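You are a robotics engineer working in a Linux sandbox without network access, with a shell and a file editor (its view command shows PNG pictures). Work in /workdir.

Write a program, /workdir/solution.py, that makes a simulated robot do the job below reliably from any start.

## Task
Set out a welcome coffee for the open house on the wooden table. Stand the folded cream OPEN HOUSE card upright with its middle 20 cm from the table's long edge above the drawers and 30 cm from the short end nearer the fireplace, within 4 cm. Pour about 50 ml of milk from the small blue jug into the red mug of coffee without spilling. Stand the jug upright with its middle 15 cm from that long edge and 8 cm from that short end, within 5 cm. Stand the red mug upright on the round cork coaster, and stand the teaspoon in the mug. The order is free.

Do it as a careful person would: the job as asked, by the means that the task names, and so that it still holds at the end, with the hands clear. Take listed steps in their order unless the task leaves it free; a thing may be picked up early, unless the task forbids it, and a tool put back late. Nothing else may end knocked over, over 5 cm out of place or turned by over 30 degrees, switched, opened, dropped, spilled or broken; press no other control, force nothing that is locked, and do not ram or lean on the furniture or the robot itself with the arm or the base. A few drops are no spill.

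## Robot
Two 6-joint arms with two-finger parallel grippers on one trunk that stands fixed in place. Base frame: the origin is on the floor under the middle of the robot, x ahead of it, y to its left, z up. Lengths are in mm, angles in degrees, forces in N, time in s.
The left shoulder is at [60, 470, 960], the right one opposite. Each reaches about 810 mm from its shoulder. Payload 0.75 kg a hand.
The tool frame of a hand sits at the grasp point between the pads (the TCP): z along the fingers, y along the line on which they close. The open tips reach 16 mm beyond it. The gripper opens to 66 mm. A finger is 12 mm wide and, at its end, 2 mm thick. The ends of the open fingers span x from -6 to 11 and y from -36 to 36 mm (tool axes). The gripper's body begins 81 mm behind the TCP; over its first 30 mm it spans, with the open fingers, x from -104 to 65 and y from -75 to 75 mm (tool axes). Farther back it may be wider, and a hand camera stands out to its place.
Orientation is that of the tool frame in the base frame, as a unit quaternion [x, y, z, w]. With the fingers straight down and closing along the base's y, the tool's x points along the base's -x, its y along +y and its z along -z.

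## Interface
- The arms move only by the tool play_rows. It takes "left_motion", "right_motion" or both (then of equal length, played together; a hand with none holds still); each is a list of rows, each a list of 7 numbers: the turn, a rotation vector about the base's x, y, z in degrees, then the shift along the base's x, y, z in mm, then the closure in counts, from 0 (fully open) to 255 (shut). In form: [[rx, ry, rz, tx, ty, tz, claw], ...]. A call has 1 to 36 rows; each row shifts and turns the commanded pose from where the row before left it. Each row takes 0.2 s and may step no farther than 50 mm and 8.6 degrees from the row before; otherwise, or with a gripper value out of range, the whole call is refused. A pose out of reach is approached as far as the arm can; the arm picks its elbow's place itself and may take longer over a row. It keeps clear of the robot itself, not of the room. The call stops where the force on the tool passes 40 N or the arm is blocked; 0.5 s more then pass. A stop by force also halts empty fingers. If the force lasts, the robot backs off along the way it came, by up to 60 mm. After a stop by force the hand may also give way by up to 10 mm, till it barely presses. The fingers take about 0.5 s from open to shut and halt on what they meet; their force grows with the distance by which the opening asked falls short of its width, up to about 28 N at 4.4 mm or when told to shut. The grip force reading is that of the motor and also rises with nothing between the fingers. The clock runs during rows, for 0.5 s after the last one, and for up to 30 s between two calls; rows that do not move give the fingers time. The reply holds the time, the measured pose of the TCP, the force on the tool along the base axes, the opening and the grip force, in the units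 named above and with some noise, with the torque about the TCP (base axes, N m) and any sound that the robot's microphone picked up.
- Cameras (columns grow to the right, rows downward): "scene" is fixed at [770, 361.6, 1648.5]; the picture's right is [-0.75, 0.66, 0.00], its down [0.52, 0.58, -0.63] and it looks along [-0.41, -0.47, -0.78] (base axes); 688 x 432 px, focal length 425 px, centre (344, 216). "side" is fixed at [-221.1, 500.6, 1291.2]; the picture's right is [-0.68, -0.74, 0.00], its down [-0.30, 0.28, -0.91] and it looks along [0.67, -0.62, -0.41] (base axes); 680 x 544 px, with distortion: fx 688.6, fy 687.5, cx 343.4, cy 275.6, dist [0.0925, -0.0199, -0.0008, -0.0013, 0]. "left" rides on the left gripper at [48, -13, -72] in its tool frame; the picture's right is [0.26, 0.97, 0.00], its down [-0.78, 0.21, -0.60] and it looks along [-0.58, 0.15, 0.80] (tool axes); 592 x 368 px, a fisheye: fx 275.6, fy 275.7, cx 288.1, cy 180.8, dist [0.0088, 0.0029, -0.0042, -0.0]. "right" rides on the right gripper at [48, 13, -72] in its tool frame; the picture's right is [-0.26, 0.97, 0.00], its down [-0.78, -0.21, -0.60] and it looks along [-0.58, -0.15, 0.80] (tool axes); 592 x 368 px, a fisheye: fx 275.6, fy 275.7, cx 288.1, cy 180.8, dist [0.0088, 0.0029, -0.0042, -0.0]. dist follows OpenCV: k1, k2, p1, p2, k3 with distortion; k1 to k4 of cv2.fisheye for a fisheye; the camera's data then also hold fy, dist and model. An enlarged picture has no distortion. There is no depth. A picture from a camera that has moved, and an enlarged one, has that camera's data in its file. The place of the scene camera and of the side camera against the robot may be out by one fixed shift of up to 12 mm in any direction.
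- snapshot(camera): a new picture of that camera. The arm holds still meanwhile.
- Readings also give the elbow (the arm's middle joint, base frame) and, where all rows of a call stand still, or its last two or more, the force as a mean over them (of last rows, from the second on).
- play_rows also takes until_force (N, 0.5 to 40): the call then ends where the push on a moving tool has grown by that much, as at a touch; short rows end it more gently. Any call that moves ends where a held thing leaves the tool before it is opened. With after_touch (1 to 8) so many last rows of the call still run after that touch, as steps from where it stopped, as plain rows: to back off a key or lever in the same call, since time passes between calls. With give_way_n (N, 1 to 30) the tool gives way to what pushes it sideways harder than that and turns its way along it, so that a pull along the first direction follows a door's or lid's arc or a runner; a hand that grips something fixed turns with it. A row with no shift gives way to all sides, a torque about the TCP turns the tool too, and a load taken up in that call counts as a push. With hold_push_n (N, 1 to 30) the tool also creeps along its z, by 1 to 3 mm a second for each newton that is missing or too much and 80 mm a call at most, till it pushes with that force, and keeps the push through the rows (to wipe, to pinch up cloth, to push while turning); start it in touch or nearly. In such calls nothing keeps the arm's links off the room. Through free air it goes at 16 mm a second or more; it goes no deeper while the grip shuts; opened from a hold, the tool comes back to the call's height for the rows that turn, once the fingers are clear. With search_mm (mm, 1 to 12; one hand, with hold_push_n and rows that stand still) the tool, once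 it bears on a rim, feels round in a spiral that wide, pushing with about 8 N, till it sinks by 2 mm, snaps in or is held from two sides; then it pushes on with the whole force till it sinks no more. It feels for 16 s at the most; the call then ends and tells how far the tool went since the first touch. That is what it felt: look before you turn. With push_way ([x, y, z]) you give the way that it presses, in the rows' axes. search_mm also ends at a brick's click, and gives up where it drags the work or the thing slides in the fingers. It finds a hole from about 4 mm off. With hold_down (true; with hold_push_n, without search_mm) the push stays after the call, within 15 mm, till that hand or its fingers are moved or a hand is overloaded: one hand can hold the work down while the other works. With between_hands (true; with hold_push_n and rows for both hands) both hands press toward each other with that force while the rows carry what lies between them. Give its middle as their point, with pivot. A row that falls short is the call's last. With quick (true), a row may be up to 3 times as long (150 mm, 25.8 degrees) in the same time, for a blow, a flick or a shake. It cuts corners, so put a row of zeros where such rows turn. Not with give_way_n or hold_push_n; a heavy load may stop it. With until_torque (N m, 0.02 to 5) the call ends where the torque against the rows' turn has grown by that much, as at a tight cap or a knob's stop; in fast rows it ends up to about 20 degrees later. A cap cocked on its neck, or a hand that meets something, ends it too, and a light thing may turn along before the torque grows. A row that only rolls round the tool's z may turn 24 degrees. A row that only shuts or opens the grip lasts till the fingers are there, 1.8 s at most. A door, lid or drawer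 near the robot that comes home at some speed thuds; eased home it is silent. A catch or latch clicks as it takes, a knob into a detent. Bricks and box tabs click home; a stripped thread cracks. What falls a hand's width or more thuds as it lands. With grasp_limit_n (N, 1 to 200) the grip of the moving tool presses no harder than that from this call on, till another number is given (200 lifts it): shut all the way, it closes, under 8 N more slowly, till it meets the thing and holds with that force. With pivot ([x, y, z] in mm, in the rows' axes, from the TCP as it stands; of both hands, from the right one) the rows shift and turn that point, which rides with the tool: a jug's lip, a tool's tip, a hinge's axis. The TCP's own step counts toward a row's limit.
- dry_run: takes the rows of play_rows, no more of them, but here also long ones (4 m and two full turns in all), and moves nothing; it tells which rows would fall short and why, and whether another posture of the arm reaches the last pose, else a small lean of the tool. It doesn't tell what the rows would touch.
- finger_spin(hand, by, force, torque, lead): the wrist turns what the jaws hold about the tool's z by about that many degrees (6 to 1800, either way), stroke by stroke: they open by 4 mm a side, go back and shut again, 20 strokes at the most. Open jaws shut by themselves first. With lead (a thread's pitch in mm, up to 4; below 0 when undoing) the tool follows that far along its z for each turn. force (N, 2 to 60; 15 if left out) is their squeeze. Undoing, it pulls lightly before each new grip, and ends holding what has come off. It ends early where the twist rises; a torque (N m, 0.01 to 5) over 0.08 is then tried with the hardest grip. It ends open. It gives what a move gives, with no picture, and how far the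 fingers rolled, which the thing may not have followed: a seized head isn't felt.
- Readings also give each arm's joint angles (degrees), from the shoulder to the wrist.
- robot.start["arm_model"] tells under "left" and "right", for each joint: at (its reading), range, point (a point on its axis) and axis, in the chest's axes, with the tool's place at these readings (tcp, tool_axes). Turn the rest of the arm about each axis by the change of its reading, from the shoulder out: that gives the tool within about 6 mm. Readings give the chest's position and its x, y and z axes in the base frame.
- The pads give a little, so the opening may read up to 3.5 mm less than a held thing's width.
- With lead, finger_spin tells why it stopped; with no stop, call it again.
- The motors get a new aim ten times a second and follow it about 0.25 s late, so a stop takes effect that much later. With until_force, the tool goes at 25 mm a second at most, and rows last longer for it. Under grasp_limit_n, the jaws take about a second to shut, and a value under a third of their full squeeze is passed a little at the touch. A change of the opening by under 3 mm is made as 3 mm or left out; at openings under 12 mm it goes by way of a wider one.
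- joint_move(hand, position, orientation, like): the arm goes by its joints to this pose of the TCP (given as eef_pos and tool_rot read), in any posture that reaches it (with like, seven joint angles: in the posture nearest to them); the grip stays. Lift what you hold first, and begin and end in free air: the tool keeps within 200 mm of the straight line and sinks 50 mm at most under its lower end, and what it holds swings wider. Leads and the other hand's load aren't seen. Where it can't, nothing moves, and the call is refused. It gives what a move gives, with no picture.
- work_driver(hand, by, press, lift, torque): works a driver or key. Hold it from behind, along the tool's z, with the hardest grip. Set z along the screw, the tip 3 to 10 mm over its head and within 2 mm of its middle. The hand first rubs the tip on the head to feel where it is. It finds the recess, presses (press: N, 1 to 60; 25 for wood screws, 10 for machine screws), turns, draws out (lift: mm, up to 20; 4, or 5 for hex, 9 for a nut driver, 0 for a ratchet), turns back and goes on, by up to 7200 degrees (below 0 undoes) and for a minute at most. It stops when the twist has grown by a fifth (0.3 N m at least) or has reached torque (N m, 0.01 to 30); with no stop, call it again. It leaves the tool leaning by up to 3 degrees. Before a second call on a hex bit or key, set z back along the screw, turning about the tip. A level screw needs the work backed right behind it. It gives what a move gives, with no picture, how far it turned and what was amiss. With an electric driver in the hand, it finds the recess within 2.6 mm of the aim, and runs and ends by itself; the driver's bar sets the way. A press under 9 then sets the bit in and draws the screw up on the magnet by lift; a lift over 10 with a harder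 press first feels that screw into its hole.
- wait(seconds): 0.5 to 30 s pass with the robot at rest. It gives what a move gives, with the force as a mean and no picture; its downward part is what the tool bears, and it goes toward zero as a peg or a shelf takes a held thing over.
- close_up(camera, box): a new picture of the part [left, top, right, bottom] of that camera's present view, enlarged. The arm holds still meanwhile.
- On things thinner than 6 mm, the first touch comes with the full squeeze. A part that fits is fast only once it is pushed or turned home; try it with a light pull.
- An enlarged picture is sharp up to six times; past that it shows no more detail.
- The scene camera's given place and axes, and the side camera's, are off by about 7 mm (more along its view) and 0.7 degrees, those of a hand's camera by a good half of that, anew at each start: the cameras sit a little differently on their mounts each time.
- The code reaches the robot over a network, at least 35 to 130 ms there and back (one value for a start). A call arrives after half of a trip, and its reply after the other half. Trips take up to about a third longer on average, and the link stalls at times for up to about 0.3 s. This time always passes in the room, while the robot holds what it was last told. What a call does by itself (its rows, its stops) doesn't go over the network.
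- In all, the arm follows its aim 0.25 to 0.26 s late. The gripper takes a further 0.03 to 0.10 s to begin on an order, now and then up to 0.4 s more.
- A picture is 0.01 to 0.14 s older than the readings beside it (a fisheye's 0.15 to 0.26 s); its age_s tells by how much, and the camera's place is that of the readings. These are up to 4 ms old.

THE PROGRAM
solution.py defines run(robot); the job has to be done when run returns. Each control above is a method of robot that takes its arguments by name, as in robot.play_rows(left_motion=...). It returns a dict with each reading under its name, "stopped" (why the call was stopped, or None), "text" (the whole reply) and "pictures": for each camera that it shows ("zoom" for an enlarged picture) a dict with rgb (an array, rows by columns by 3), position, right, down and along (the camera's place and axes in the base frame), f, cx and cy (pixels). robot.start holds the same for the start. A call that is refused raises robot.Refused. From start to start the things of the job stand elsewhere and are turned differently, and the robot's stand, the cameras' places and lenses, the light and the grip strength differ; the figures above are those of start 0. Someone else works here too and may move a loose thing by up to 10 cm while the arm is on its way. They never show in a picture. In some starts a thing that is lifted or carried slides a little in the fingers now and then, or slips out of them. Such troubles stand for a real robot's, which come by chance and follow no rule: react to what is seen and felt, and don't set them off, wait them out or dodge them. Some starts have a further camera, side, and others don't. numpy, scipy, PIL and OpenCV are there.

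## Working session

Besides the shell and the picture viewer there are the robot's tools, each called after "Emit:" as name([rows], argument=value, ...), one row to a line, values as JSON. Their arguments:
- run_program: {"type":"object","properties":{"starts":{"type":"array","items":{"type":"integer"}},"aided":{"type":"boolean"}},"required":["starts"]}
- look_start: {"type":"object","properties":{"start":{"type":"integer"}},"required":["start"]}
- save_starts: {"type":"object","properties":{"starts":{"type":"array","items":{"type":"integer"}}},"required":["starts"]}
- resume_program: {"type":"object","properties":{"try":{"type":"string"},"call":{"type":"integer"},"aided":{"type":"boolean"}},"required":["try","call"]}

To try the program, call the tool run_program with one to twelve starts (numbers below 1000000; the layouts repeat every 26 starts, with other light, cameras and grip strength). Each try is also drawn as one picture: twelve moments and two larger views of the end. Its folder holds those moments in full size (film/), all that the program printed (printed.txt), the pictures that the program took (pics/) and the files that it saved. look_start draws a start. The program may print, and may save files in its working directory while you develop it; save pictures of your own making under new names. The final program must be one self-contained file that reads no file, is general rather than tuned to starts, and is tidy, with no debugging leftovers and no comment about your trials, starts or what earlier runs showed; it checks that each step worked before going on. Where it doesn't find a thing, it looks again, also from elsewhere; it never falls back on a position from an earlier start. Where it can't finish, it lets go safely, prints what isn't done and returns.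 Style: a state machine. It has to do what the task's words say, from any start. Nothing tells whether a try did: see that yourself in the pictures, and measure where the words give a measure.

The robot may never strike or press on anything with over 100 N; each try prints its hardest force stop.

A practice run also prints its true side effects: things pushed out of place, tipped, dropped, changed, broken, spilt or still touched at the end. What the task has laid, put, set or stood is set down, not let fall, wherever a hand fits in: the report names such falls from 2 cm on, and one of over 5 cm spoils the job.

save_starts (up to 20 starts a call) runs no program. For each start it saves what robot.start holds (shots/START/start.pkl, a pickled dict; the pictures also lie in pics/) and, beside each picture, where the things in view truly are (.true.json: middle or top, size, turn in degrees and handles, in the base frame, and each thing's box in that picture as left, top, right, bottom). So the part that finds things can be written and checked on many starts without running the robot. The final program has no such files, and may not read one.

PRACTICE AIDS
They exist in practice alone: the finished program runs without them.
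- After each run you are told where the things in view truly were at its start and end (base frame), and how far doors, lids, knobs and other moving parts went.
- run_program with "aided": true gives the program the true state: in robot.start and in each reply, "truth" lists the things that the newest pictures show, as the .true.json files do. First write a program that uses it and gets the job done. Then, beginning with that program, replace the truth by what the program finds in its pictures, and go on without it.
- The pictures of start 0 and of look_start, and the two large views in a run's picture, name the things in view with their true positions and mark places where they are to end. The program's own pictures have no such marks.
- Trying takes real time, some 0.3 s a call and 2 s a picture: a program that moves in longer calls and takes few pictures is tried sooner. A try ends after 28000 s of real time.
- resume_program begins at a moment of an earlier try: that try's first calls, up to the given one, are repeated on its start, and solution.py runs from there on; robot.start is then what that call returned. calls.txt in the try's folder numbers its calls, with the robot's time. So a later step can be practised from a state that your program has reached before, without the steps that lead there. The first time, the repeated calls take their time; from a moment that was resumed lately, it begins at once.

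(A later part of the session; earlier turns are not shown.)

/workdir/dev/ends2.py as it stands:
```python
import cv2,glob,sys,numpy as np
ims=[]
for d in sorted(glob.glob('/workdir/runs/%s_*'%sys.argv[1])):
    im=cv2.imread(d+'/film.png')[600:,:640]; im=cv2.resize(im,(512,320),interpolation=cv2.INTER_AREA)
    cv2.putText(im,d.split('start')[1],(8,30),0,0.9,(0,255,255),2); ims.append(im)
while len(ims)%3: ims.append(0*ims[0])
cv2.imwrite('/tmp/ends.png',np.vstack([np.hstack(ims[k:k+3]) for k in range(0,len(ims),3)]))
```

```bash
cd /workdir && ls src dev && wc -l src/* solution.py && python dev/ends2.py 040
```

```text
dev:
base.py
c1.py
c2.py
c3.py
calls.pkl
cardtest.py
common.py
d1.py
d2.py
d3.py
d4.py
data.py
dbg.py
dips
e1.py
e10.py
e2.py
e3.py
e4.py
e5.py
e6.py
e7.py
e8.py
e9.py
ed.py
ends.py
ends2.py
exp_common.py
f1.py
fing.py
fit0.py
herr.pkl
herr.py
herr2.py
hooks.py
lay.py
lev.py
lev2.py
lib.py
log.txt
m1.png
m2.png
m_jug.png
m_mug.png
mont.py
movetest.py
noside.py
o0.txt
o1.txt
o2.txt
obs.py
p1.py
p2.py
p3.py
p4.py
p5.py
p6.py
par.sh
plansim.py
plot.py
q1.py
q2.py
q3.py
q4.py
q5.py
q6.py
q7.py
q8.py
q9.py
r1.py
replay.py
s1.py
s2.py
s3.py
shape.py
shape2.py
show.sh
snap.py
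stoptest.py
stoptest2.py
summ.py
t1.py
t2.py
t3.py
t4.py
t_c.py
t_card.py
t_e.py
t_f.py
t_find.py
t_force.py
t_grips.py
t_held.py
t_k.py
t_lev.py
t_lev2.py
t_lev3.py
t_p.py
t_r.py
t_r2.py
t_tmp.py
t_v.py
t_yaw.py
t_yaw2.py
t_yaw3.py
t_yaw4.py
views
z1.py

src:
00_head.py
10_geometry.py
20_shapes.py
25_belief.py
30_vision.py
40_arm.py
45_motion.py
50_room.py
60_plan.py
65_grips.py
90_job.py
    16 src/00_head.py
   126 src/10_geometry.py
   270 src/20_shapes.py
    85 src/25_belief.py
   369 src/30_vision.py
   144 src/40_arm.py
   172 src/45_motion.py
   280 src/50_room.py
   290 src/60_plan.py
   114 src/65_grips.py
   561 src/90_job.py
  2427 solution.py
  4854 total
```

View /tmp/ends.png

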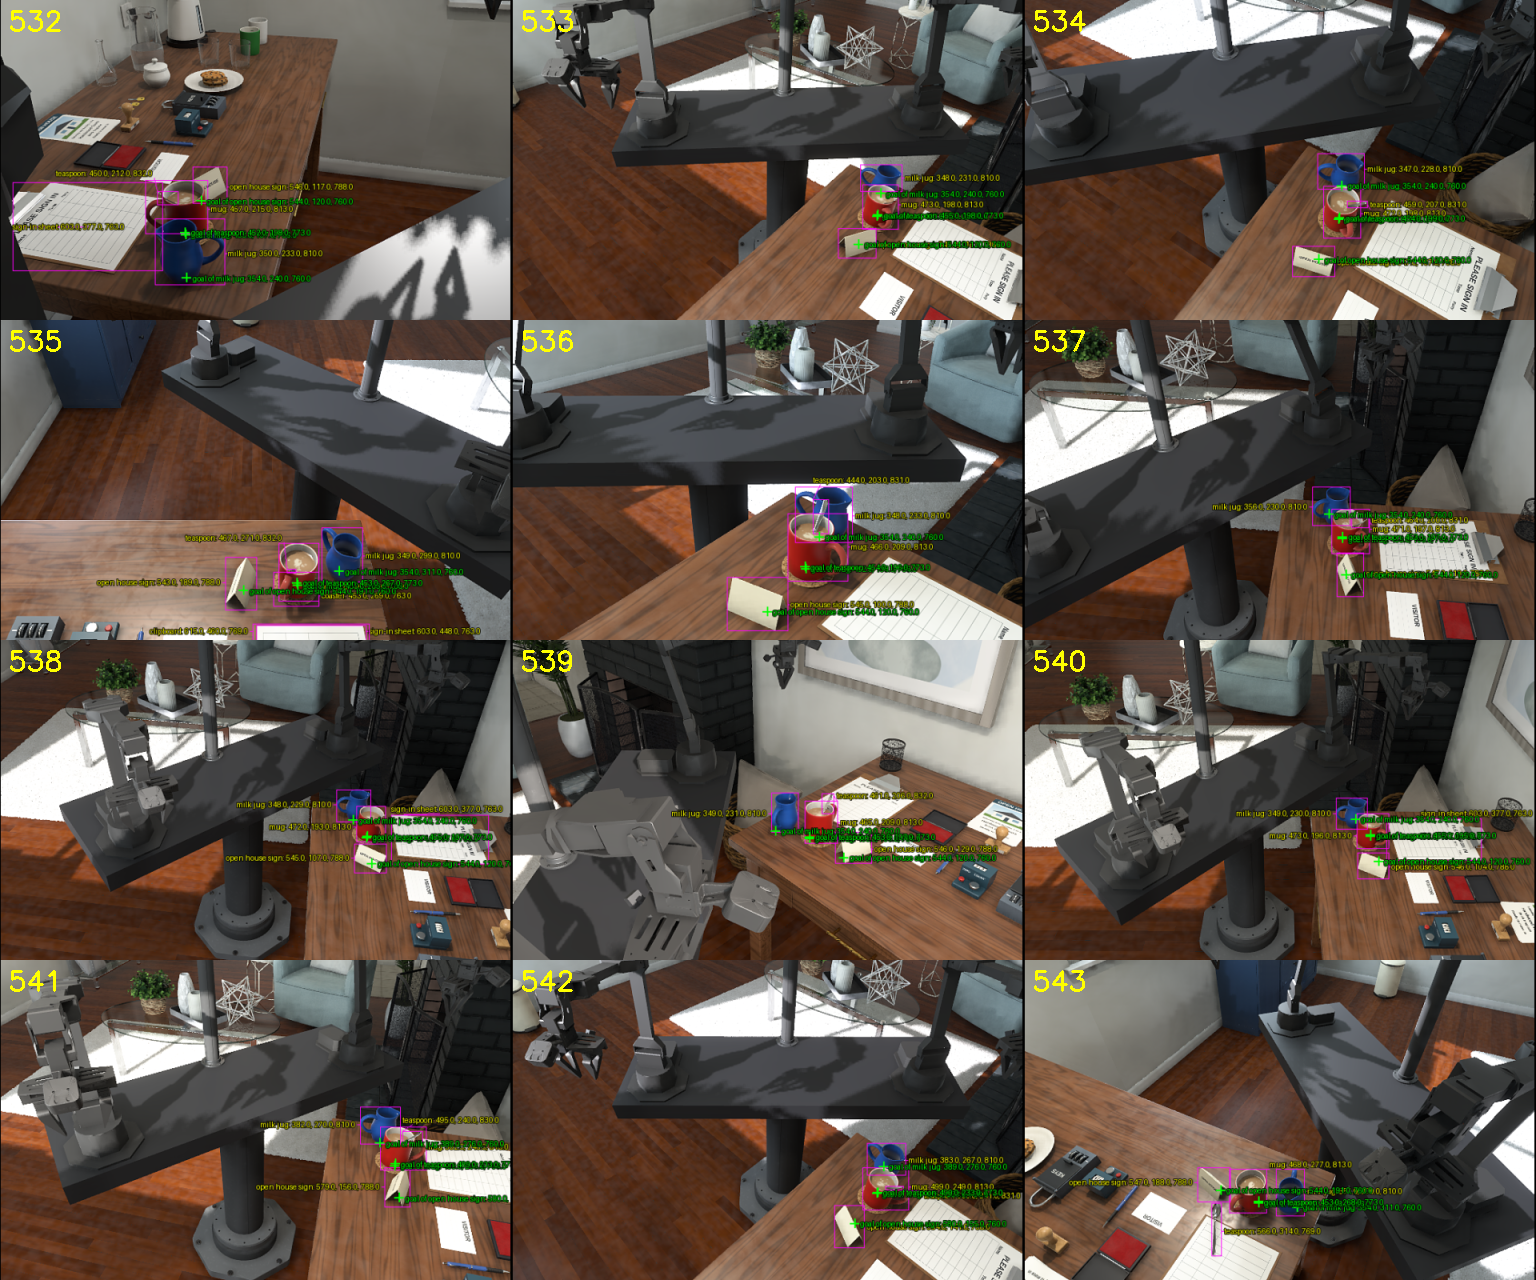

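```bash
cd /workdir && cat src/00_head.py src/10_geometry.py src/20_shapes.py src/25_belief.py
```

```text
"""Set out a welcome coffee: card, mug on its coaster, milk, jug and teaspoon."""

import collections
import contextlib
import functools
import itertools
import math

import cv2
import numpy as np
from scipy.interpolate import CubicSpline
from scipy.linalg import block_diag
from scipy.optimize import linprog
from scipy.spatial.distance import cdist
from scipy.spatial.transform import Rotation

# ----------------------------------------------------------------------------
# Geometry. Millimetres and degrees; a pose is a 4 x 4 matrix.
# ----------------------------------------------------------------------------

UP = np.array([0.0, 0.0, 1.0])


def first(pair):
    return pair[0]


def unit(v):
    v = np.asarray(v, float)
    return v / np.maximum(np.linalg.norm(v, axis=-1, keepdims=True), 1e-9)


def length(v):
    return float(np.linalg.norm(v))


def rot(vector):
    return cv2.Rodrigues(np.radians(np.asarray(vector, float)))[0]


def rot_x(angle):
    c, s = math.cos(math.radians(angle)), math.sin(math.radians(angle))
    return np.array([[1, 0, 0], [0, c, -s], [0, s, c]])


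def rot_y(angle):
    c, s = math.cos(math.radians(angle)), math.sin(math.radians(angle))
    return np.array([[c, 0, s], [0, 1, 0], [-s, 0, c]])


def rot_z(angle):
    c, s = math.cos(math.radians(angle)), math.sin(math.radians(angle))
    return np.array([[c, -s, 0], [s, c, 0], [0, 0, 1]])


def rotvec(R):
    return np.degrees(cv2.Rodrigues(np.ascontiguousarray(R, dtype=float))[0].ravel())


def pose(R=None, p=(0, 0, 0)):
    T = np.eye(4)
    if R is not None:
        T[:3, :3] = R
    T[:3, 3] = p
    return T


def inv(T):
    return pose(T[:3, :3].T, -T[:3, :3].T @ T[:3, 3])


def apply(T, points):
    return np.asarray(points, float) @ T[:3, :3].T + T[:3, 3]


def shifted(T, by):
    return pose(None, by) @ T


def backed(T, distance):
    return T @ pose(None, [0, 0, -distance])


def twisted(T, twist):
    """The pose turned about its own origin by twist[:3], then shifted by twist[3:]."""
    return pose(rot(twist[:3]) @ T[:3, :3], T[:3, 3] + twist[3:])


def twist_between(A, B):
    return np.r_[rotvec(B[:3, :3] @ A[:3, :3].T), B[:3, 3] - A[:3, 3]]


def blend(A, B, share):
    return twisted(A, share * twist_between(A, B))


def heading(angle):
    return rot_z(angle)[:, 0]


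def bearing(v):
    return math.degrees(math.atan2(v[1], v[0]))


def wrap(angle):
    return (angle + 180) % 360 - 180


def lean(T):
    """How far the z axis of a pose is from upright."""
    return math.degrees(math.acos(np.clip(T[2, 2], -1, 1)))


def yaw_of(T):
    return np.degrees(np.arctan2(T[..., 1, 0], T[..., 0, 0]))


def standing(xy, yaw, z):
    return pose(rot_z(yaw), [xy[0], xy[1], z])


def tool_axes(z, x_hint):
    z = unit(z)
    x = unit(x_hint - z * (z @ x_hint))
    return np.column_stack([x, np.cross(z, x), z])


def polyline(points, spacing):
    """Evenly spread points along a polyline."""
    points = np.asarray(points, float)
    run = np.r_[0, np.cumsum(np.linalg.norm(np.diff(points, axis=0), axis=1))]
    at = np.linspace(0, run[-1], max(2, int(run[-1] / spacing) + 1))
    return np.stack([np.interp(at, run, c) for c in points.T], -1)


def square_grid(radius, step):
    """Level offsets that fill a square."""
    ticks = np.arange(-round(radius / step), round(radius / step) + 1) * step
    x, y = np.meshgrid(ticks, ticks)
    return np.stack([x.ravel(), y.ravel(), 0.0 * x.ravel()], -1)


# ----------------------------------------------------------------------------
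# Colours and shapes of the things. A shape has its origin on the table.
# ----------------------------------------------------------------------------

TABLE_Z = 760.0
# Steel on wood is less warm in colour than the ground; before any other ground it is just unlike it.
METALS = ("steel", "shiny")


def tint(rgb, kind):
    """How much colours look like a material, from 0 to 1."""
    r, g, b = rgb[..., 0] + 10, rgb[..., 1] + 10, rgb[..., 2] + 10
    if kind == "blue":
        like = ((b - r) / (b + r) + 0.12) / 0.55
    elif kind == "red":
        like = ((r - g - np.abs(g - b)) / (r + g) - 0.07) / 0.3
    elif kind == "white":
        like = np.log(np.minimum(np.minimum(r, g), b) / 65) / 1.2
    elif kind == "dark":
        like = np.log(135 / np.maximum(np.maximum(r, g), b)) / 0.8
    else:
        warm, yellow = np.log(r / g), np.log(g / b)
        lit = np.clip((g - 35) / 45, 0, 1)
        if kind == "cork":
            like = np.clip((yellow - warm + 0.04) / 0.17, 0, 1) * np.clip((yellow - 0.1) / 0.15, 0, 1) * lit
        elif kind == "cream":
            off = 1.5 * np.maximum(warm - 0.09, 0) + 2 * np.maximum(-warm - 0.04, 0)
            like = (np.minimum(yellow - warm, 0.12) - off + 0.2) / 0.3 * lit
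        else:
            like = np.minimum(0.6 - warm - yellow, 0.55 + warm + yellow) / 0.45
    return np.clip(like, 0, 1)


def contrast(inside, outside, kind):
    """How much two colours look like the inner and the outer side of a material's outline, up to 1."""
    if kind not in METALS:
        return tint(inside, kind) - tint(outside, kind)
    change = np.log((inside + 20) / (outside + 20))
    unlike = np.minimum(np.abs(change).max(-1) / 0.7, 1)
    if kind == "shiny":
        return unlike
    cooler = (change[..., 2] - change[..., 0]) / 0.3
    return np.clip(cooler * (1 + 2 * unlike), -1, 1) * tint(inside, kind)


class Skin:
    """A smooth surface, given as a grid of points that closes round its second axis."""

    def __init__(self, grid, kind):
        self.kind = kind
        self.points = grid
        self.normals = unit(np.cross(np.roll(grid, -1, 1) - np.roll(grid, 1, 1), np.gradient(grid, axis=0)))

    def outline(self, eye):
        p, n = self.points, self.normals
        facing = (n * (p - eye)).sum(-1)
        found = []
        for a, b in (((p, n, facing), [np.roll(x, -1, 1) for x in (p, n, facing)]),
                     ([x[:-1] for x in (p, n, facing)], [x[1:] for x in (p, n, facing)])):
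            at = a[2] * b[2] < 0
            w = (a[2][at] / (a[2][at] - b[2][at]))[:, None]
            found.append([a[k][at] * (1 - w) + b[k][at] * w for k in (0, 1)])
        return np.vstack([f[0] for f in found]), unit(np.vstack([f[1] for f in found]))


class Edge:
    """The border of a flat patch of colour, within a span of |x|, that is seen from the side `face` or from both."""

    def __init__(self, corners, kind, face=None, spacing=4.0, span=(0, np.inf)):
        self.kind, self.face = kind, face
        loop = np.vstack([corners, corners[:1]]).astype(float)
        line = polyline(loop, spacing)
        points = (line[1:] + line[:-1]) / 2
        keep = (np.abs(points[:, 0]) >= span[0]) & (np.abs(points[:, 0]) < span[1])
        self.points, self.along = points[keep], unit(np.diff(line, axis=0))[keep]
        self.normal = unit(np.cross(loop[:-1], loop[1:]).sum(0))

    def outline(self, eye):
        view = eye - self.points
        side = np.sign(view @ self.normal)
        keep = np.ones(len(view), bool) if self.face is None else unit(view) @ unit(self.face) > 0.12
        return self.points[keep], unit(np.cross(self.along, view) * side[:, None])[keep]


class Leaf(Edge):
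    """One side of a card that is folded along x. The fold is an outline only while the other side is turned away."""

    def outline(self, eye):
        points, normals = super().outline(eye)
        keep = (np.abs(points[:, 1]) > 0.01) | ((eye - points) @ (self.face * [1, -1, 1]) < 0)
        return points[keep], normals[keep]


def circle(radius, z, count=72):
    a = np.linspace(0, 2 * np.pi, count, endpoint=False)
    return np.stack([radius * np.cos(a), radius * np.sin(a), z + 0 * a], -1)


def lathe(profile, bulge=None):
    profile = np.asarray(profile, float)
    rings = np.vstack([polyline(profile[k:k + 2], 3.0)[:-1] for k in range(len(profile) - 1)] + [profile[-1:]])
    a = np.linspace(-np.pi, np.pi, 72, endpoint=False)[None]
    z = rings[:, :1] + 0 * a
    r = rings[:, 1:] + (bulge(z, a) if bulge else 0)
    return np.stack([r * np.cos(a), r * np.sin(a), z], -1)


def level_gap(across, up):
    """Signed distance from a body, given how far outside it a point is sideways and in height."""
    return np.hypot(np.maximum(across, 0), np.maximum(up, 0)) + np.minimum(np.maximum(across, up), 0)


class Vessel:
    """A round body with a ring handle toward its x axis."""

    turns, turn_step, blob_error, extent = 360, 8, 64, 56.0

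    def __init__(self, kind, profile, handle, thick, wide, bulge=None, rim=None):
        self.kind, self.profile = kind, np.array(profile, float)
        self.height, self.radius = self.profile.max(0)
        self.middle = np.array([0, 0, self.height / 2])
        curve = CubicSpline(np.linspace(0, 1, len(handle)), handle)
        t, a = np.linspace(0, 1, 27), np.linspace(0, 2 * np.pi, 16, endpoint=False)[None]
        x, z = curve(t).T[:, :, None]
        dx, dz = unit(curve(t, 1)).T[:, :, None]
        tube = np.stack([x + thick * dz * np.cos(a), wide * np.sin(a) + 0 * x, z - thick * dx * np.cos(a)], -1)
        self.handle, self.tube = np.hstack([x, 0 * x, z])[::2], (thick + wide) / 2
        self.body = [Skin(lathe(profile, bulge), kind)]
        if rim:
            self.body.append(Edge(circle(rim, self.height), "white", UP, 3.0))
        self.parts = self.body + [Skin(tube, kind)]
        self.cloud = np.vstack([self.body[0].points[1::4, ::6].reshape(-1, 3), self.body[0].points[-2, ::6],
                                tube[::3, ::4].reshape(-1, 3)])
        self.feet = np.vstack([circle(radius, 0, 36) for radius in np.arange(self.profile[1, 1], 0, -4)])

    def bulk(self, p):
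        across = np.hypot(p[..., 0], p[..., 1]) - np.interp(p[..., 2], *self.profile[1:-1].T)
        return level_gap(across, np.maximum(-p[..., 2], p[..., 2] - self.height))

    def gap(self, p):
        to_handle = np.sqrt(((p[..., None, :] - self.handle) ** 2).sum(-1).min(-1))
        return np.minimum(self.bulk(p), to_handle - self.tube)


class Disc:
    """The coaster."""

    kind, radius, height = "cork", 50.0, 6.0
    turns, turn_step, blob_error, extent = 0, 1, 20, 50.0
    middle = np.array([0, 0, 6.0])

    def __init__(self):
        self.parts = self.body = [Skin(lathe([(0, 48), (0.5, 50), (5.3, 50), (6, 49)]), "cork")]
        self.cloud = circle(self.radius, self.height, 24)

    def gap(self, p):
        return level_gap(np.hypot(p[..., 0], p[..., 1]) - self.radius, p[..., 2] - self.height)

    bulk = gap


class Tent:
    """The folded card, with its ridge along x."""

    kind, radius, height = "cream", 35.0, 55.0
    turns, turn_step, blob_error, extent = 180, 6, 28, 50.0
    middle = np.array([0, 0, 28.0])
    half_length, half_base = 45.0, 23.0

    def __init__(self):
        x, h = self.half_length, self.height
        sides = [np.array([[-x, y, 0], [x, y, 0], [x, 0, h], [-x, 0, h]]) for y in (self.half_base, -self.half_base)]
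        # Only its ends tell whether the card has slid along its ridge, so they are parts of their own as well.
        self.parts = self.body = [Leaf(side, "cream", np.array([0, h * np.sign(side[0, 1]), self.half_base]), span=span)
                                  for span in ((0, np.inf), (x - 0.1, np.inf)) for side in sides]
        self.cloud = np.vstack([part.points[::3] for part in self.parts[:2]] + sides)
        self.feet = np.vstack([polyline(side[:2], 4) for side in sides])

    def gap(self, p):
        slope = math.atan2(self.half_base, self.height)
        across = np.abs(p[..., 1]) * math.cos(slope) + (p[..., 2] - self.height) * math.sin(slope)
        up = np.maximum(p[..., 2] - self.height, -p[..., 2])
        return level_gap(np.maximum(across, up), np.abs(p[..., 0]) - self.half_length)

    bulk = gap


class Spoon:
    """The teaspoon, with its origin under the bowl and its handle toward x."""

    radius, height = 14.0, 14.0
    turns, turn_step, blob_error, extent = 360, 3, 8, 120.0
    middle, tip, end = np.array([(0, 0, 10.0), (-22, 0, 11.0), (117.6, 0, 3.1)])
    # Along the spoon: x, half width, height of the edge.
    stations = np.array([(-22.0, 1.3, 11.1), (-19.0, 7.2, 11.2), (-11.7, 11.4, 11.1), (-1.6, 14.2, 10.7),
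                         (8.5, 14.0, 10.7), (16.7, 10.2, 11.7), (22.6, 2.9, 13.0), (35.3, 1.8, 13.6), (60.1, 2.9, 9.2),
                         (84.8, 4.0, 4.2), (109.7, 4.6, 1.9), (115.7, 4.1, 2.7), (117.6, 1.6, 3.1)])
    feet = polyline([(-12, 0, 4), (0, 0, 0), (15, 0, 6), (35, 0, 12), (85, 0, 3), (110, 0, 0)], 2)

    def __init__(self, kind, spans):
        self.kind = kind
        border = np.vstack([self.stations * [1, -1, 1], self.stations[::-1]])
        self.parts = self.body = [Edge(border, kind, span=span) for span in spans]
        self.cloud = np.vstack([part.points[::2] for part in self.parts] + [border[:1] * [1, 0, 0]])

    def gap(self, p):
        x, half, top = self.stations.T
        across = np.abs(p[..., 1]) - np.interp(p[..., 0], x, half)
        along = np.maximum(x[0] - p[..., 0], p[..., 0] - x[-1])
        return level_gap(np.maximum(across, along), np.abs(p[..., 2] - np.interp(p[..., 0], x, top) + 3) - 3)

    def bulk(self, p):
        return np.full(p.shape[:-1], 99.0)


class Slab:
    """The plate of the robot's trunk."""

    middle, half, extent = np.array([-14.0, 0, 800]), np.array([188.0, 604, 37]), 640.0
    cloud = middle + half * np.array(list(itertools.product((1, -1), repeat=3)))

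    def gap(self, p):
        beyond = np.abs(p - self.middle) - self.half
        return level_gap(beyond[..., :2].max(-1), beyond[..., 2])

    bulk = gap


def spout(z, angle):
    return 8.5 * np.clip((z - 81.8) / 18.2, 0, 1) * np.exp(-((np.pi - np.abs(angle)) / 0.34) ** 2)


# Profiles are pairs of height and radius; handles are pairs of distance from the axis and height.
JUG = Vessel("blue",
             profile=[(0, 23.0), (0.3, 26.1), (1.5, 27.5), (10, 30.5), (20, 33.9), (30, 36.7), (38, 37.5), (46, 36.4),
                      (56, 34.2), (66, 31.9), (76, 30.0), (84, 29.7), (92, 30.2), (98.5, 31.1), (99.7, 30.9),
                      (100, 29.0)],
             handle=[(33.0, 29.8), (50.4, 33.0), (60.5, 42.9), (69.3, 56.6), (68.9, 74.4), (53.3, 87.0), (30.0, 83.0)],
             thick=4.3, wide=6.6, bulge=spout)
MUG = Vessel("red",
             profile=[(0, 32.0), (0.5, 34.8), (2, 37.0), (5, 38.0), (20, 38.3), (50, 38.9), (93, 39.6), (94.6, 39.5),
                      (95, 37.0)],
             handle=[(37.3, 21.4), (54.6, 24.4), (65.4, 39.0), (70.8, 52.0), (69.0, 67.2), (57.1, 79.9), (38.0, 76.2)],
             thick=4.6, wide=7.3, rim=38.5)
JUG_LIP, MUG_BORE, MUG_FLOOR = np.array([-39.0, 0, 100]), 35.5, 7.0
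SHAPES = {"jug": JUG, "mug": MUG, "coaster": Disc(), "card": Tent(), "spoon": Spoon("steel", [(0, 22), (22, 120)])}
# Off the table the spoon mirrors whatever is round it, and in the mug only its handle shows.
HELD_SPOON, DIPPED_SPOON = Spoon("shiny", [(0, 120)]), Spoon("shiny", [(60, 120)])


def resting(shape, T, centre, radius):
    """The lowest pose of a shape under a pose, with a coaster of this radius lying about a centre."""
    level = standing(T[:2, 3], yaw_of(T), TABLE_Z)
    ground = Disc.height * (np.linalg.norm((apply(level, shape.feet) - centre)[:, :2], axis=1) < radius)
    if not ground.any():
        return level
    plane = np.insert(shape.feet[:, :2], 2, 1, axis=1)
    slope_x, slope_y, height = linprog(plane.mean(0), -plane, shape.feet[:, 2] - ground, bounds=(None, None)).x
    return level @ pose(rot(np.degrees([slope_y, -slope_x, 0])), height * UP)


def spoon_in_mug(turn, slope, foot=None):
    """The spoon's pose in the mug, leaning toward `turn` with its tip `foot` behind the middle of the floor.
    Without `foot` it rests on the rim."""
    if foot is None:
        foot = (MUG.height - MUG_FLOOR) * math.tan(math.radians(slope)) - MUG_BORE + 8
    R = rot_y(slope - 90)
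    return pose(rot_z(turn)) @ pose(R, [-foot, 0, MUG_FLOOR + 1] - R @ Spoon.tip)


# ----------------------------------------------------------------------------
# Estimation. Cameras, joints and things each have six numbers that are fitted together.
# ----------------------------------------------------------------------------

class Placed:
    """A pose under estimation: a guess, relative to a parent if there is one, and its correction."""

    def __init__(self, guess, parent=None):
        self.put(guess, parent)

    def put(self, guess, parent=None):
        self.guess, self.parent, self.value = guess, parent, np.zeros(6)

    @property
    def local(self):
        return self.guess @ pose(rot(self.value[:3]), self.value[3:])

    @property
    def T(self):
        return self.local if self.parent is None else self.parent.T @ self.local

    @property
    def at(self):
        return self.T[:3, 3]

    def rides_on(self, other):
        return self is other or isinstance(self.parent, Placed) and self.parent.rides_on(other)

    def lever(self):
        """The twist about the base's origin for one unit of each number of the correction."""
        T = self.T
        R = T[:3, :3]
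        return np.block([[R, 0 * R], [np.radians(np.cross(T[:3, 3], R.T).T), R]])


class Joints:
    """An arm's joint readings, with the offsets between them and the true angles as the correction."""

    parent = None

    def __init__(self, kinematics):
        self.kinematics, self.read, self.value = kinematics, np.zeros(6), np.zeros(6)

    @property
    def T(self):
        return self.kinematics.tool(self.read + self.value)

    def lever(self):
        return self.kinematics.jacobian(self.read + self.value, np.zeros(3))


class Belief:
    """The joint Gaussian distribution of the corrections."""

    def __init__(self):
        self.blocks, self.mean, self.cov = [], np.zeros(0), np.zeros((0, 0))

    def dismiss(self, block):
        keep = np.repeat([b is not block for b in self.blocks], 6).astype(bool)
        self.blocks = [b for b in self.blocks if b is not block]
        self.mean, self.cov = self.mean[keep], self.cov[keep][:, keep]

    def admit(self, block, spread):
        """Estimate a block afresh, with these standard deviations about its present value."""
        self.dismiss(block)
        self.blocks.append(block)
        self.mean, self.cov = np.r_[self.mean, block.value], block_diag(self.cov, np.diag(np.square(spread)))

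    @property
    def values(self):
        return np.concatenate([b.value for b in self.blocks])

    def assume(self, values):
        for block, value in zip(self.blocks, values.reshape(-1, 6)):
            block.value = value.copy()

    def lever(self, placed):
        L = np.zeros((6, len(self.blocks), 6))
        while placed is not None:
            if placed in self.blocks:
                L[:, self.blocks.index(placed)] = placed.lever()
            placed = placed.parent
        return L.reshape(6, -1)
```

```bash
cd /workdir && cat src/30_vision.py
```

```text
# ----------------------------------------------------------------------------
# Vision: outlines of the shapes are laid over the pictures and fitted to edges.
# ----------------------------------------------------------------------------

class Thing(Placed):
    def __init__(self, shape, guess, parent=None):
        super().__init__(guess, parent)
        self.shape = shape

    def place(self, T, parent):
        self.put(inv(parent.T) @ T, parent)

    @property
    def yaw(self):
        return yaw_of(self.T)

    @property
    def cloud(self):
        return apply(self.T, self.shape.cloud)

    def gap(self, points):
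        return self.shape.gap(apply(inv(self.T), points))

    def hides(self, points, eye):
        """Which of the points lie behind this thing."""
        back = inv(self.T)
        p, eye = apply(back, points), apply(back, eye)
        way = unit(eye - p)
        nearest = ((self.shape.middle - p) * way).sum(-1, keepdims=True)
        farthest = np.linalg.norm(eye - p, axis=-1, keepdims=True)
        depth = np.clip(nearest + np.linspace(-1, 1, 15) * self.shape.extent, 4, farthest)
        return self.shape.bulk(p[:, None] + way[:, None] * depth[..., None]).min(1, initial=99) < 0.5

    def outline(self, eye, parts=None):
        """Each part with the points and outward normals of its visible outline. That of a handle counts only
        where it stands well out from the body's."""
        T = self.T
        local = apply(inv(T), eye)
        for part in parts or self.shape.parts:
            p, n = part.outline(local)
            depth = np.arange(-90, 91, 6.0) if isinstance(part, Skin) else np.arange(6, 91, 6.0)
            ray = (p + 1.5 * n)[:, None] + unit(local - p)[:, None] * depth[:, None]
            clear = 5 if part not in self.shape.body else 0 if isinstance(part, Skin) else -2
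            keep = self.shape.bulk(ray).min(1) > clear
            if keep.any():
                yield part, apply(T, p[keep]), n[keep] @ T[:3, :3].T


def camera_pose(data):
    u, _, v = np.linalg.svd(np.column_stack([data["right"], data["down"], data["along"]]))
    return pose(u @ v, data["position"])


class Picture:
    """A picture, its lens and the estimated place of its camera."""

    def __init__(self, data, camera):
        self.camera = camera
        self.rgb = cv2.GaussianBlur(np.asarray(data["rgb"], np.float32), (0, 0), 0.6)
        self.focal = np.array([data["f"], data.get("fy", data["f"])], float)
        self.centre = np.array([data["cx"], data["cy"]], float)
        self.model, self.dist = data.get("model"), data.get("dist")
        self.free = np.zeros(self.rgb.shape[:2], np.float32)
        self.free[3:-3, 3:-3] = 1
        if self.model == "fisheye":
            v, u = np.indices(self.free.shape)
            self.free[np.hypot(u - self.centre[0], v - self.centre[1]) > 1.08 * self.focal[0]] = 0
        self.tints = {}
        self.refresh()

    def refresh(self):
        self.T = self.camera.T
        self.eye = self.T[:3, 3]

    def project(self, points):
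        q = (np.asarray(points, float) - self.eye) @ self.T[:3, :3]
        if self.model == "fisheye":
            r = np.maximum(np.hypot(q[..., 0], q[..., 1]), 1e-9)
            angle = np.arctan2(r, q[..., 2])
            bent = angle * np.polyval([*self.dist[::-1], 1], np.minimum(angle, 1.3) ** 2)
            xy = q[..., :2] * (bent / r)[..., None]
        else:
            xy = np.clip(q[..., :2] / np.maximum(q[..., 2:], 1e-3), -20, 20)
            if self.model:
                k1, k2, p1, p2, k3 = self.dist
                x, y = xy[..., 0], xy[..., 1]
                r2 = np.minimum(x * x + y * y, 1.0)
                gain = np.polyval([k3, k2, k1, 1], r2)
                xy = np.stack([x * gain + 2 * p1 * x * y + p2 * (r2 + 2 * x * x),
                               y * gain + 2 * p2 * x * y + p1 * (r2 + 2 * y * y)], -1)
        return xy * self.focal + self.centre

    def pixel_size(self, points):
        return np.linalg.norm(np.asarray(points) - self.eye, axis=-1) / self.focal[0]

    def hide(self, clouds):
        """Leave out what lies behind these convex bodies."""
        for cloud in clouds:
            ahead = cloud[(cloud - self.eye) @ self.T[:3, 2] > 10]
            if len(ahead) > 2:
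                hull = cv2.convexHull(np.round(self.project(ahead)).astype(np.int32))
                cv2.fillConvexPoly(self.free, hull, 0)
                cv2.polylines(self.free, [hull], True, 0, 5)

    def read(self, layer, pixels):
        """Values of a layer of the picture at an array of pixels."""
        flat = pixels.reshape(-1, 2).astype(np.float32)
        padded = np.zeros((len(flat) // 1024 + 1, 1024, 2), np.float32)
        padded.reshape(-1, 2)[:len(flat)] = flat
        values = cv2.remap(layer, padded, None, cv2.INTER_LINEAR)
        return values.reshape(-1, *layer.shape[2:])[:len(flat)].reshape(pixels.shape[:-1] + layer.shape[2:])

    def likeness(self, kind, points):
        """The tint at points of the room, and whether they are in view."""
        if kind not in self.tints:
            self.tints[kind] = cv2.GaussianBlur(tint(self.rgb, kind), (0, 0), 0.7)
        pixels = self.project(points)
        return self.read(self.tints[kind], pixels), self.read(self.free, pixels) > 0.99

    def parted(self, kind, inside, outside):
        """The contrast between pairs of points on the two sides of an outline; zero where they are out of view."""
        if kind in METALS:
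            pixels = self.project(np.stack([inside, outside]))
            return contrast(*self.read(self.rgb, pixels), kind) * (self.read(self.free, pixels) > 0.99).all(0)
        like, seen = self.likeness(kind, np.stack([inside, outside]))
        return (like[0] - like[1]) * seen.all(0)

    def edges(self, kind, points, normals, reach):
        """How far along its normal, within reach (mm), each outline point meets the edge of its colour."""
        size = self.pixel_size(points)
        step = np.maximum(size / 2, reach / 24)[:, None]
        ticks = np.arange(-32, 33)
        pixels = self.project(points[:, None] + normals[:, None] * (step * ticks)[..., None])
        rgb, free = self.read(self.rgb, pixels), self.read(self.free, pixels) > 0.99
        offsets = step * ticks[4:-4]
        limit = np.maximum(reach, 2 * size)[:, None]
        drop = contrast(rgb[:, :-8], rgb[:, 8:], kind) * (free[:, :-8] & free[:, 8:] & (np.abs(offsets) <= limit))
        rows = np.arange(len(points))
        best = np.argmax(drop * (1 - 0.4 * (offsets / limit) ** 2), axis=1)
        slope = np.linalg.norm(rgb[:, 2:-6] - rgb[:, 6:-2], axis=-1) * (np.abs(np.arange(57) - best[:, None]) <= 4)
        peak = np.maximum(slope - 0.65 * slope.max(1, keepdims=True), 0) + 1e-9
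        return (peak * offsets).sum(1) / peak.sum(1), drop[rows, best] > 0.22, free[:, 28] & free[:, 36]


def agreement(picture, thing, twists, parts=None, slack=2.2):
    """How well the outline parts the thing's colour from the ground, with the thing moved by each of
    many twists about the base's origin. A handle that is seen counts for more than one that is hidden."""
    total, count = np.zeros(len(twists)), 0
    for part, p, n in thing.outline(picture.eye, parts):
        share = len(p)
        keep = np.linspace(0, share - 1, min(share, max(50, 4000 // len(twists)))).astype(int)
        p, n = p[keep], n[keep] * np.maximum(slack, 1.3 * picture.pixel_size(p[keep]))[:, None]
        moved = p + twists[:, None, 3:]
        if twists[:, :3].any():
            moved = moved + np.cross(np.radians(twists[:, None, :3]), p)
        total += share * picture.parted(part.kind, moved - n, moved + n).mean(1)
        count += share * (1 if part in thing.shape.body else 0.4)
    return total / max(count, 1)


def evidence(pictures, thing):
    """How well a thing's outline agrees with the pictures just where it is believed to be."""
    return sum(agreement(p, thing, np.zeros((1, 6)))[0] for p in pictures)


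def slides(radius, step):
    grid = square_grid(radius, step)
    return np.hstack([0 * grid, grid])


def sweep(pictures, shape, start, radius, step=4.0):
    """Slide and turn a shape to where its outline agrees best with the pictures: (score, pose)."""
    tried = slides(radius, step)
    if isinstance(shape, (Vessel, Disc)):
        scores = sum(agreement(p, Thing(shape, start), tried, shape.body, 0.7 * step) for p in pictures)
        start = twisted(start, tried[scores.argmax()])
        tried = slides(2, 2)
    best = -np.inf, None
    for angle in np.arange(0, shape.turns or 1, shape.turn_step):
        trial = Thing(shape, start @ pose(rot_z(angle)))
        scores = sum(agreement(p, trial, tried) for p in pictures)
        if scores.max() > best[0]:
            best = scores.max(), twisted(trial.T, tried[scores.argmax()])
    return best


def search(pictures, shape, around, radius, tries=4):
    """The likeliest place of a shape on the level through `around`: (score, pose)."""
    step = 4.0
    spots = square_grid(radius, step) + around
    side = math.isqrt(len(spots))
    ring = np.round(circle(1.8 * shape.radius / step, 0, 10)[:, :2]).astype(int)
    blobs = np.zeros((side, side), np.float32)
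    for picture in pictures:
        pixels = picture.project(spots + shape.middle).reshape(side, side, 2)
        rgb = cv2.GaussianBlur(picture.read(picture.rgb, pixels), (0, 0), 0.2 * shape.radius / step)
        apart = np.array([contrast(rgb, np.roll(rgb, shift, (0, 1)), shape.kind) for shift in ring])
        blobs += (apart.mean(0) - 0.5 * apart.std(0)) * picture.read(picture.free, pixels)
    blobs = cv2.GaussianBlur(blobs, (0, 0), 0.55 * shape.radius / step)
    peaks = np.flatnonzero((blobs == cv2.dilate(blobs, np.ones((9, 9)))) & (blobs > 0.03))
    found = [sweep(pictures, shape, pose(None, spots[k]), shape.blob_error)
             for k in peaks[np.argsort(-blobs.ravel()[peaks])][:tries]]
    return max(found, key=first, default=(-np.inf, None))


def swing(pictures, thing):
    """Turn and slide a held thing between the fingers to where it agrees best with the pictures: (score, pose).
    A vessel may also sag, and slide farther."""
    hand, heavy = thing.parent.T, isinstance(thing.shape, Vessel)
    across = (square_grid(15, 3.0) if heavy else square_grid(8, 2.0))[:, [0, 2, 1]] @ hand[:3, :3].T
    tried, best = np.hstack([0 * across, across]), (-np.inf, None)
    for angle, sag in itertools.product(range(-36, 37, 2), range(-12, 13, 6) if heavy else [0]):
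        trial = Thing(thing.shape, hand @ pose(rot_y(angle) @ rot_x(sag)) @ thing.local)
        scores = sum(agreement(p, trial, tried) for p in pictures)
        scores -= 0.006 * np.linalg.norm(across, axis=1) + 0.002 * abs(angle) + 0.004 * abs(sag)
        if scores.max() > best[0]:
            best = scores.max(), twisted(trial.T, tried[scores.argmax()])
    return best


def align(belief, picture, things, cov):
    """Try places for a camera that is known only roughly (cov: of its twist), and take the one that agrees best."""
    cov = cov + 1e-6 * np.eye(6)
    random = np.random.default_rng(0)
    best, root = np.zeros(6), np.linalg.cholesky(cov)
    picture.refresh()
    for scale, count in ((1.3, 1200), (0.6, 400), (0.3, 300), (0.15, 200)):
        twists = np.vstack([best, best + scale * random.standard_normal((count, 6)) @ root.T])
        scores = sum(agreement(picture, t, -twists, slack=1.5 + 2.5 * scale) for t in things)
        scores -= 0.008 * (np.linalg.solve(root, twists.T) ** 2).sum(0)
        best = twists[scores.argmax()]
    own = picture.camera
    while own not in belief.blocks:
        own = own.parent
    own.value = own.value + np.linalg.solve(own.lever(), best)
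    picture.refresh()


def adjust(belief, pictures, things, reaches=(7, 5, 3.5, 2.5, 1.8, 1.5), blockers=()):
    """Fit the belief's values to the edges in the pictures. Returns the covariance after the fit and,
    by thing, picture and part, the shares of the outline that met an edge and that were in view."""
    prior = np.linalg.inv(belief.cov)
    for reach in reaches:
        shares = [np.zeros((len(pictures), len(thing.shape.parts), 2)) for thing in things]
        found = [(np.zeros((0, len(prior))), *np.zeros((3, 0)))]
        levers = [belief.lever(thing) for thing in things]
        for i, picture in enumerate(pictures):
            picture.refresh()
            own = belief.lever(picture.camera)
            for j, thing in enumerate(things):
                outline = list(thing.outline(picture.eye))
                whole = sum(len(p) for _, p, _ in outline)
                for part, p, n in outline:
                    count = max(len(p), 40 if isinstance(part, Skin) else 15)
                    keep = picture.read(picture.free, picture.project(p)) > 0.99
                    for other in blockers:
                        if other is not thing and keep.any():
                            keep[keep] = ~other.hides(p[keep], picture.eye)
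                    if not keep.any():
                        continue
                    p, n = p[keep], n[keep]
                    offset, met, seen = picture.edges(part.kind, p, n, reach)
                    sigma = np.hypot(0.5 * picture.pixel_size(p), 0.35)
                    close = met & seen & (np.abs(offset) < 2.5 * sigma)
                    shares[j][i, thing.shape.parts.index(part)] = close.sum() / count, seen.sum() / count
                    rows = np.hstack([np.radians(np.cross(p, n)), n])[met] @ (levers[j] - own)
                    found.append((rows, offset[met], sigma[met], np.full(met.sum(), min(1.0, 50 / whole))))
        A, want, sigma, weight = map(np.concatenate, zip(*found))
        step = np.zeros(len(prior))
        for scale in (0.8 * reach, 0.5 * reach, 0.3 * reach, 0.25 * reach):
            w = weight / sigma ** 2 / (1 + ((A @ step - want) / np.maximum(scale, 1.3 * sigma)) ** 2) ** 2
            cov = np.linalg.inv(prior + A.T @ (A * w[:, None]))
            step = cov @ (prior @ (belief.mean - belief.values) + A.T @ (w * want))
        belief.assume(belief.values + step)
    for picture in pictures:
        picture.refresh()
    return (cov + cov.T) / 2, shares


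def find_corner(pictures, inside, blockers):
    """The corner of the table near the points `inside`, from the edges that the pictures agree on at the table's
    height; the long edge faces the robot. Returns (score, pose): x runs from the long edge inward, y outward along
    the long edge."""
    step, centre = 3.0, np.r_[inside.mean(0)[:2], TABLE_Z]
    grid = square_grid(540, step) + centre
    side = math.isqrt(len(grid))
    maps = []
    for picture in pictures:
        picture.refresh()
        pixels = picture.project(grid)
        seen = (picture.read(picture.free, pixels) > 0.99) & (picture.pixel_size(grid) < 3.5)
        for thing in blockers:
            shadow = thing.cloud
            share = (picture.eye[2] - TABLE_Z) / np.maximum(picture.eye[2] - shadow[:, 2:], 10)
            shadow = (picture.eye + (shadow - picture.eye) * share - grid[0])[:, :2] / step
            hull = cv2.convexHull(shadow.astype(np.int32))
            seen &= cv2.fillConvexPoly(np.ones((side, side), np.uint8), hull, 0).ravel() > 0
        colour = np.log(picture.read(picture.rgb, pixels) + 15)
        maps.append(np.column_stack([colour, seen]).astype(np.float32).reshape(side, side, 4))
    best, middle = (0.0, None), (side - 1) / 2
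    outward = bearing(centre)
    for yaw in np.arange(outward - 60, outward + 60, 1.0):
        sums = np.zeros((2, 2, side, side), np.float32)
        for flat in maps:
            turned = cv2.warpAffine(flat, cv2.getRotationMatrix2D((middle, middle), yaw, 1), (side, side))
            for k, run in enumerate(((1, 13), (13, 1))):
                smooth = cv2.blur(turned, run)
                a, b = np.roll(smooth, 1, 1 - k), np.roll(smooth, -1, 1 - k)
                seen = np.minimum(a[..., 3], b[..., 3]) > 0.995
                change = functools.reduce(np.maximum, cv2.split(cv2.absdiff(a, b))[:3])
                sums[k] += np.minimum(change / 0.3, 1) * seen, seen
        edge = sums[:, 0] / (sums[:, 1] + 0.7)
        long_edge = cv2.boxFilter(edge[0], -1, (1, 170), anchor=(0, 169), borderType=cv2.BORDER_CONSTANT)
        short_edge = cv2.boxFilter(edge[1], -1, (110, 1), anchor=(0, 0), borderType=cv2.BORDER_CONSTANT)
        frame = standing(centre, yaw, TABLE_Z)
        local = apply(inv(frame), inside)
        ticks = (np.arange(side) - middle) * step
        room_x, room_y = local[:, 0].min() - ticks[None], ticks[:, None] - local[:, 1].max()
        facing = ticks[None] - inv(frame)[0, 3] > 150
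        score = (long_edge + short_edge) * (facing & (room_x > 8) & (room_x < 200) & (room_y > 8) & (room_y < 200))
        row, column = np.unravel_index(score.argmax(), score.shape)
        if score.max() > best[0]:
            best = score.max(), frame @ pose(None, [ticks[column], ticks[row], 0])
    return best


def handle_shows(picture, poses):
    """For each pose of the spoon, how clearly its handle shows as a strip unlike the ground on both its sides."""
    x = np.arange(76, 115, 3.0)
    half, z = (np.interp(x, Spoon.stations[:, 0], Spoon.stations[:, k]) for k in (1, 2))
    spine = np.array([apply(T, np.column_stack([x, 0 * x, z])) for T in poses])
    broadside = np.cross(poses[:, None, :3, 0], unit(picture.eye - spine))
    across = unit(broadside)
    wide = half * np.abs((across * poses[:, None, :3, 1]).sum(-1)) + np.maximum(2.5, 1.5 * picture.pixel_size(spine))
    pixels = picture.project([spine + side * across * wide[..., None] for side in (-1, 0, 1)])
    left, middle, right = picture.read(picture.rgb, pixels)
    apart = np.minimum(contrast(middle, left, "shiny"), contrast(middle, right, "shiny")) * (1 - tint(middle, "red"))
    return (apart * (picture.read(picture.free, pixels) > 0.99).all(0) * (broadside ** 2).sum(-1)).mean(1)


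LEVELS = np.arange(30, 88, 0.25)


def waterline(picture, mug, blockers):
    """For each of the levels, how clearly the mug's far wall changes there from the drink to bare china."""
    picture.camera, mug, belief = Placed(picture.T), Thing(MUG, mug.T), Belief()
    belief.admit(mug, [0.3, 0.3, 1, 2, 2, 2])
    adjust(belief, [picture], [mug], (4, 2.5, 1.5, 1))
    eye = apply(inv(mug.T), picture.eye)
    ring = np.array([MUG_BORE * heading(bearing(eye) + a) for a in range(116, 245, 4)])
    wall = ring + np.arange(LEVELS[0] - 1, LEVELS[-1] + 1.1, 0.25)[:, None, None] * UP
    mouth = wall + (eye - wall) * (MUG.height - wall[..., 2:]) / (eye[2] - wall[..., 2:])
    points = apply(mug.T, wall)
    pixels = picture.project(points)
    seen = (np.hypot(mouth[..., 0], mouth[..., 1]) < MUG_BORE - 1.5) & (picture.read(picture.free, pixels) > 0.99)
    # The handle's upper joint shows through the wall as a red mark.
    seen &= np.linalg.norm((wall - [MUG_BORE, 0, 80]) / [14, 14, 4], axis=-1) > 1
    for thing in blockers:
        hidden = thing.hides(points[::8].reshape(-1, 3), picture.eye).reshape(-1, len(ring))
        seen &= ~np.repeat(hidden, 8, 0)[:len(wall)]
    if not seen[-24:].any():
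        return np.zeros(len(LEVELS))
    red, _, blue = np.moveaxis(np.log(picture.read(picture.rgb, pixels) + 20), -1, 0)
    warm = red - blue
    china = np.median(warm[-24:][seen[-24:]])
    step = np.clip(np.maximum((warm[:-8] - warm[8:]) / 0.25, (blue[8:] - blue[:-8]) / 0.8), 0, 1)
    return (step * np.clip(1.6 - np.abs(warm[8:] - china) / 0.2, 0, 1) * seen[8:] * seen[:-8]).mean(1)
```

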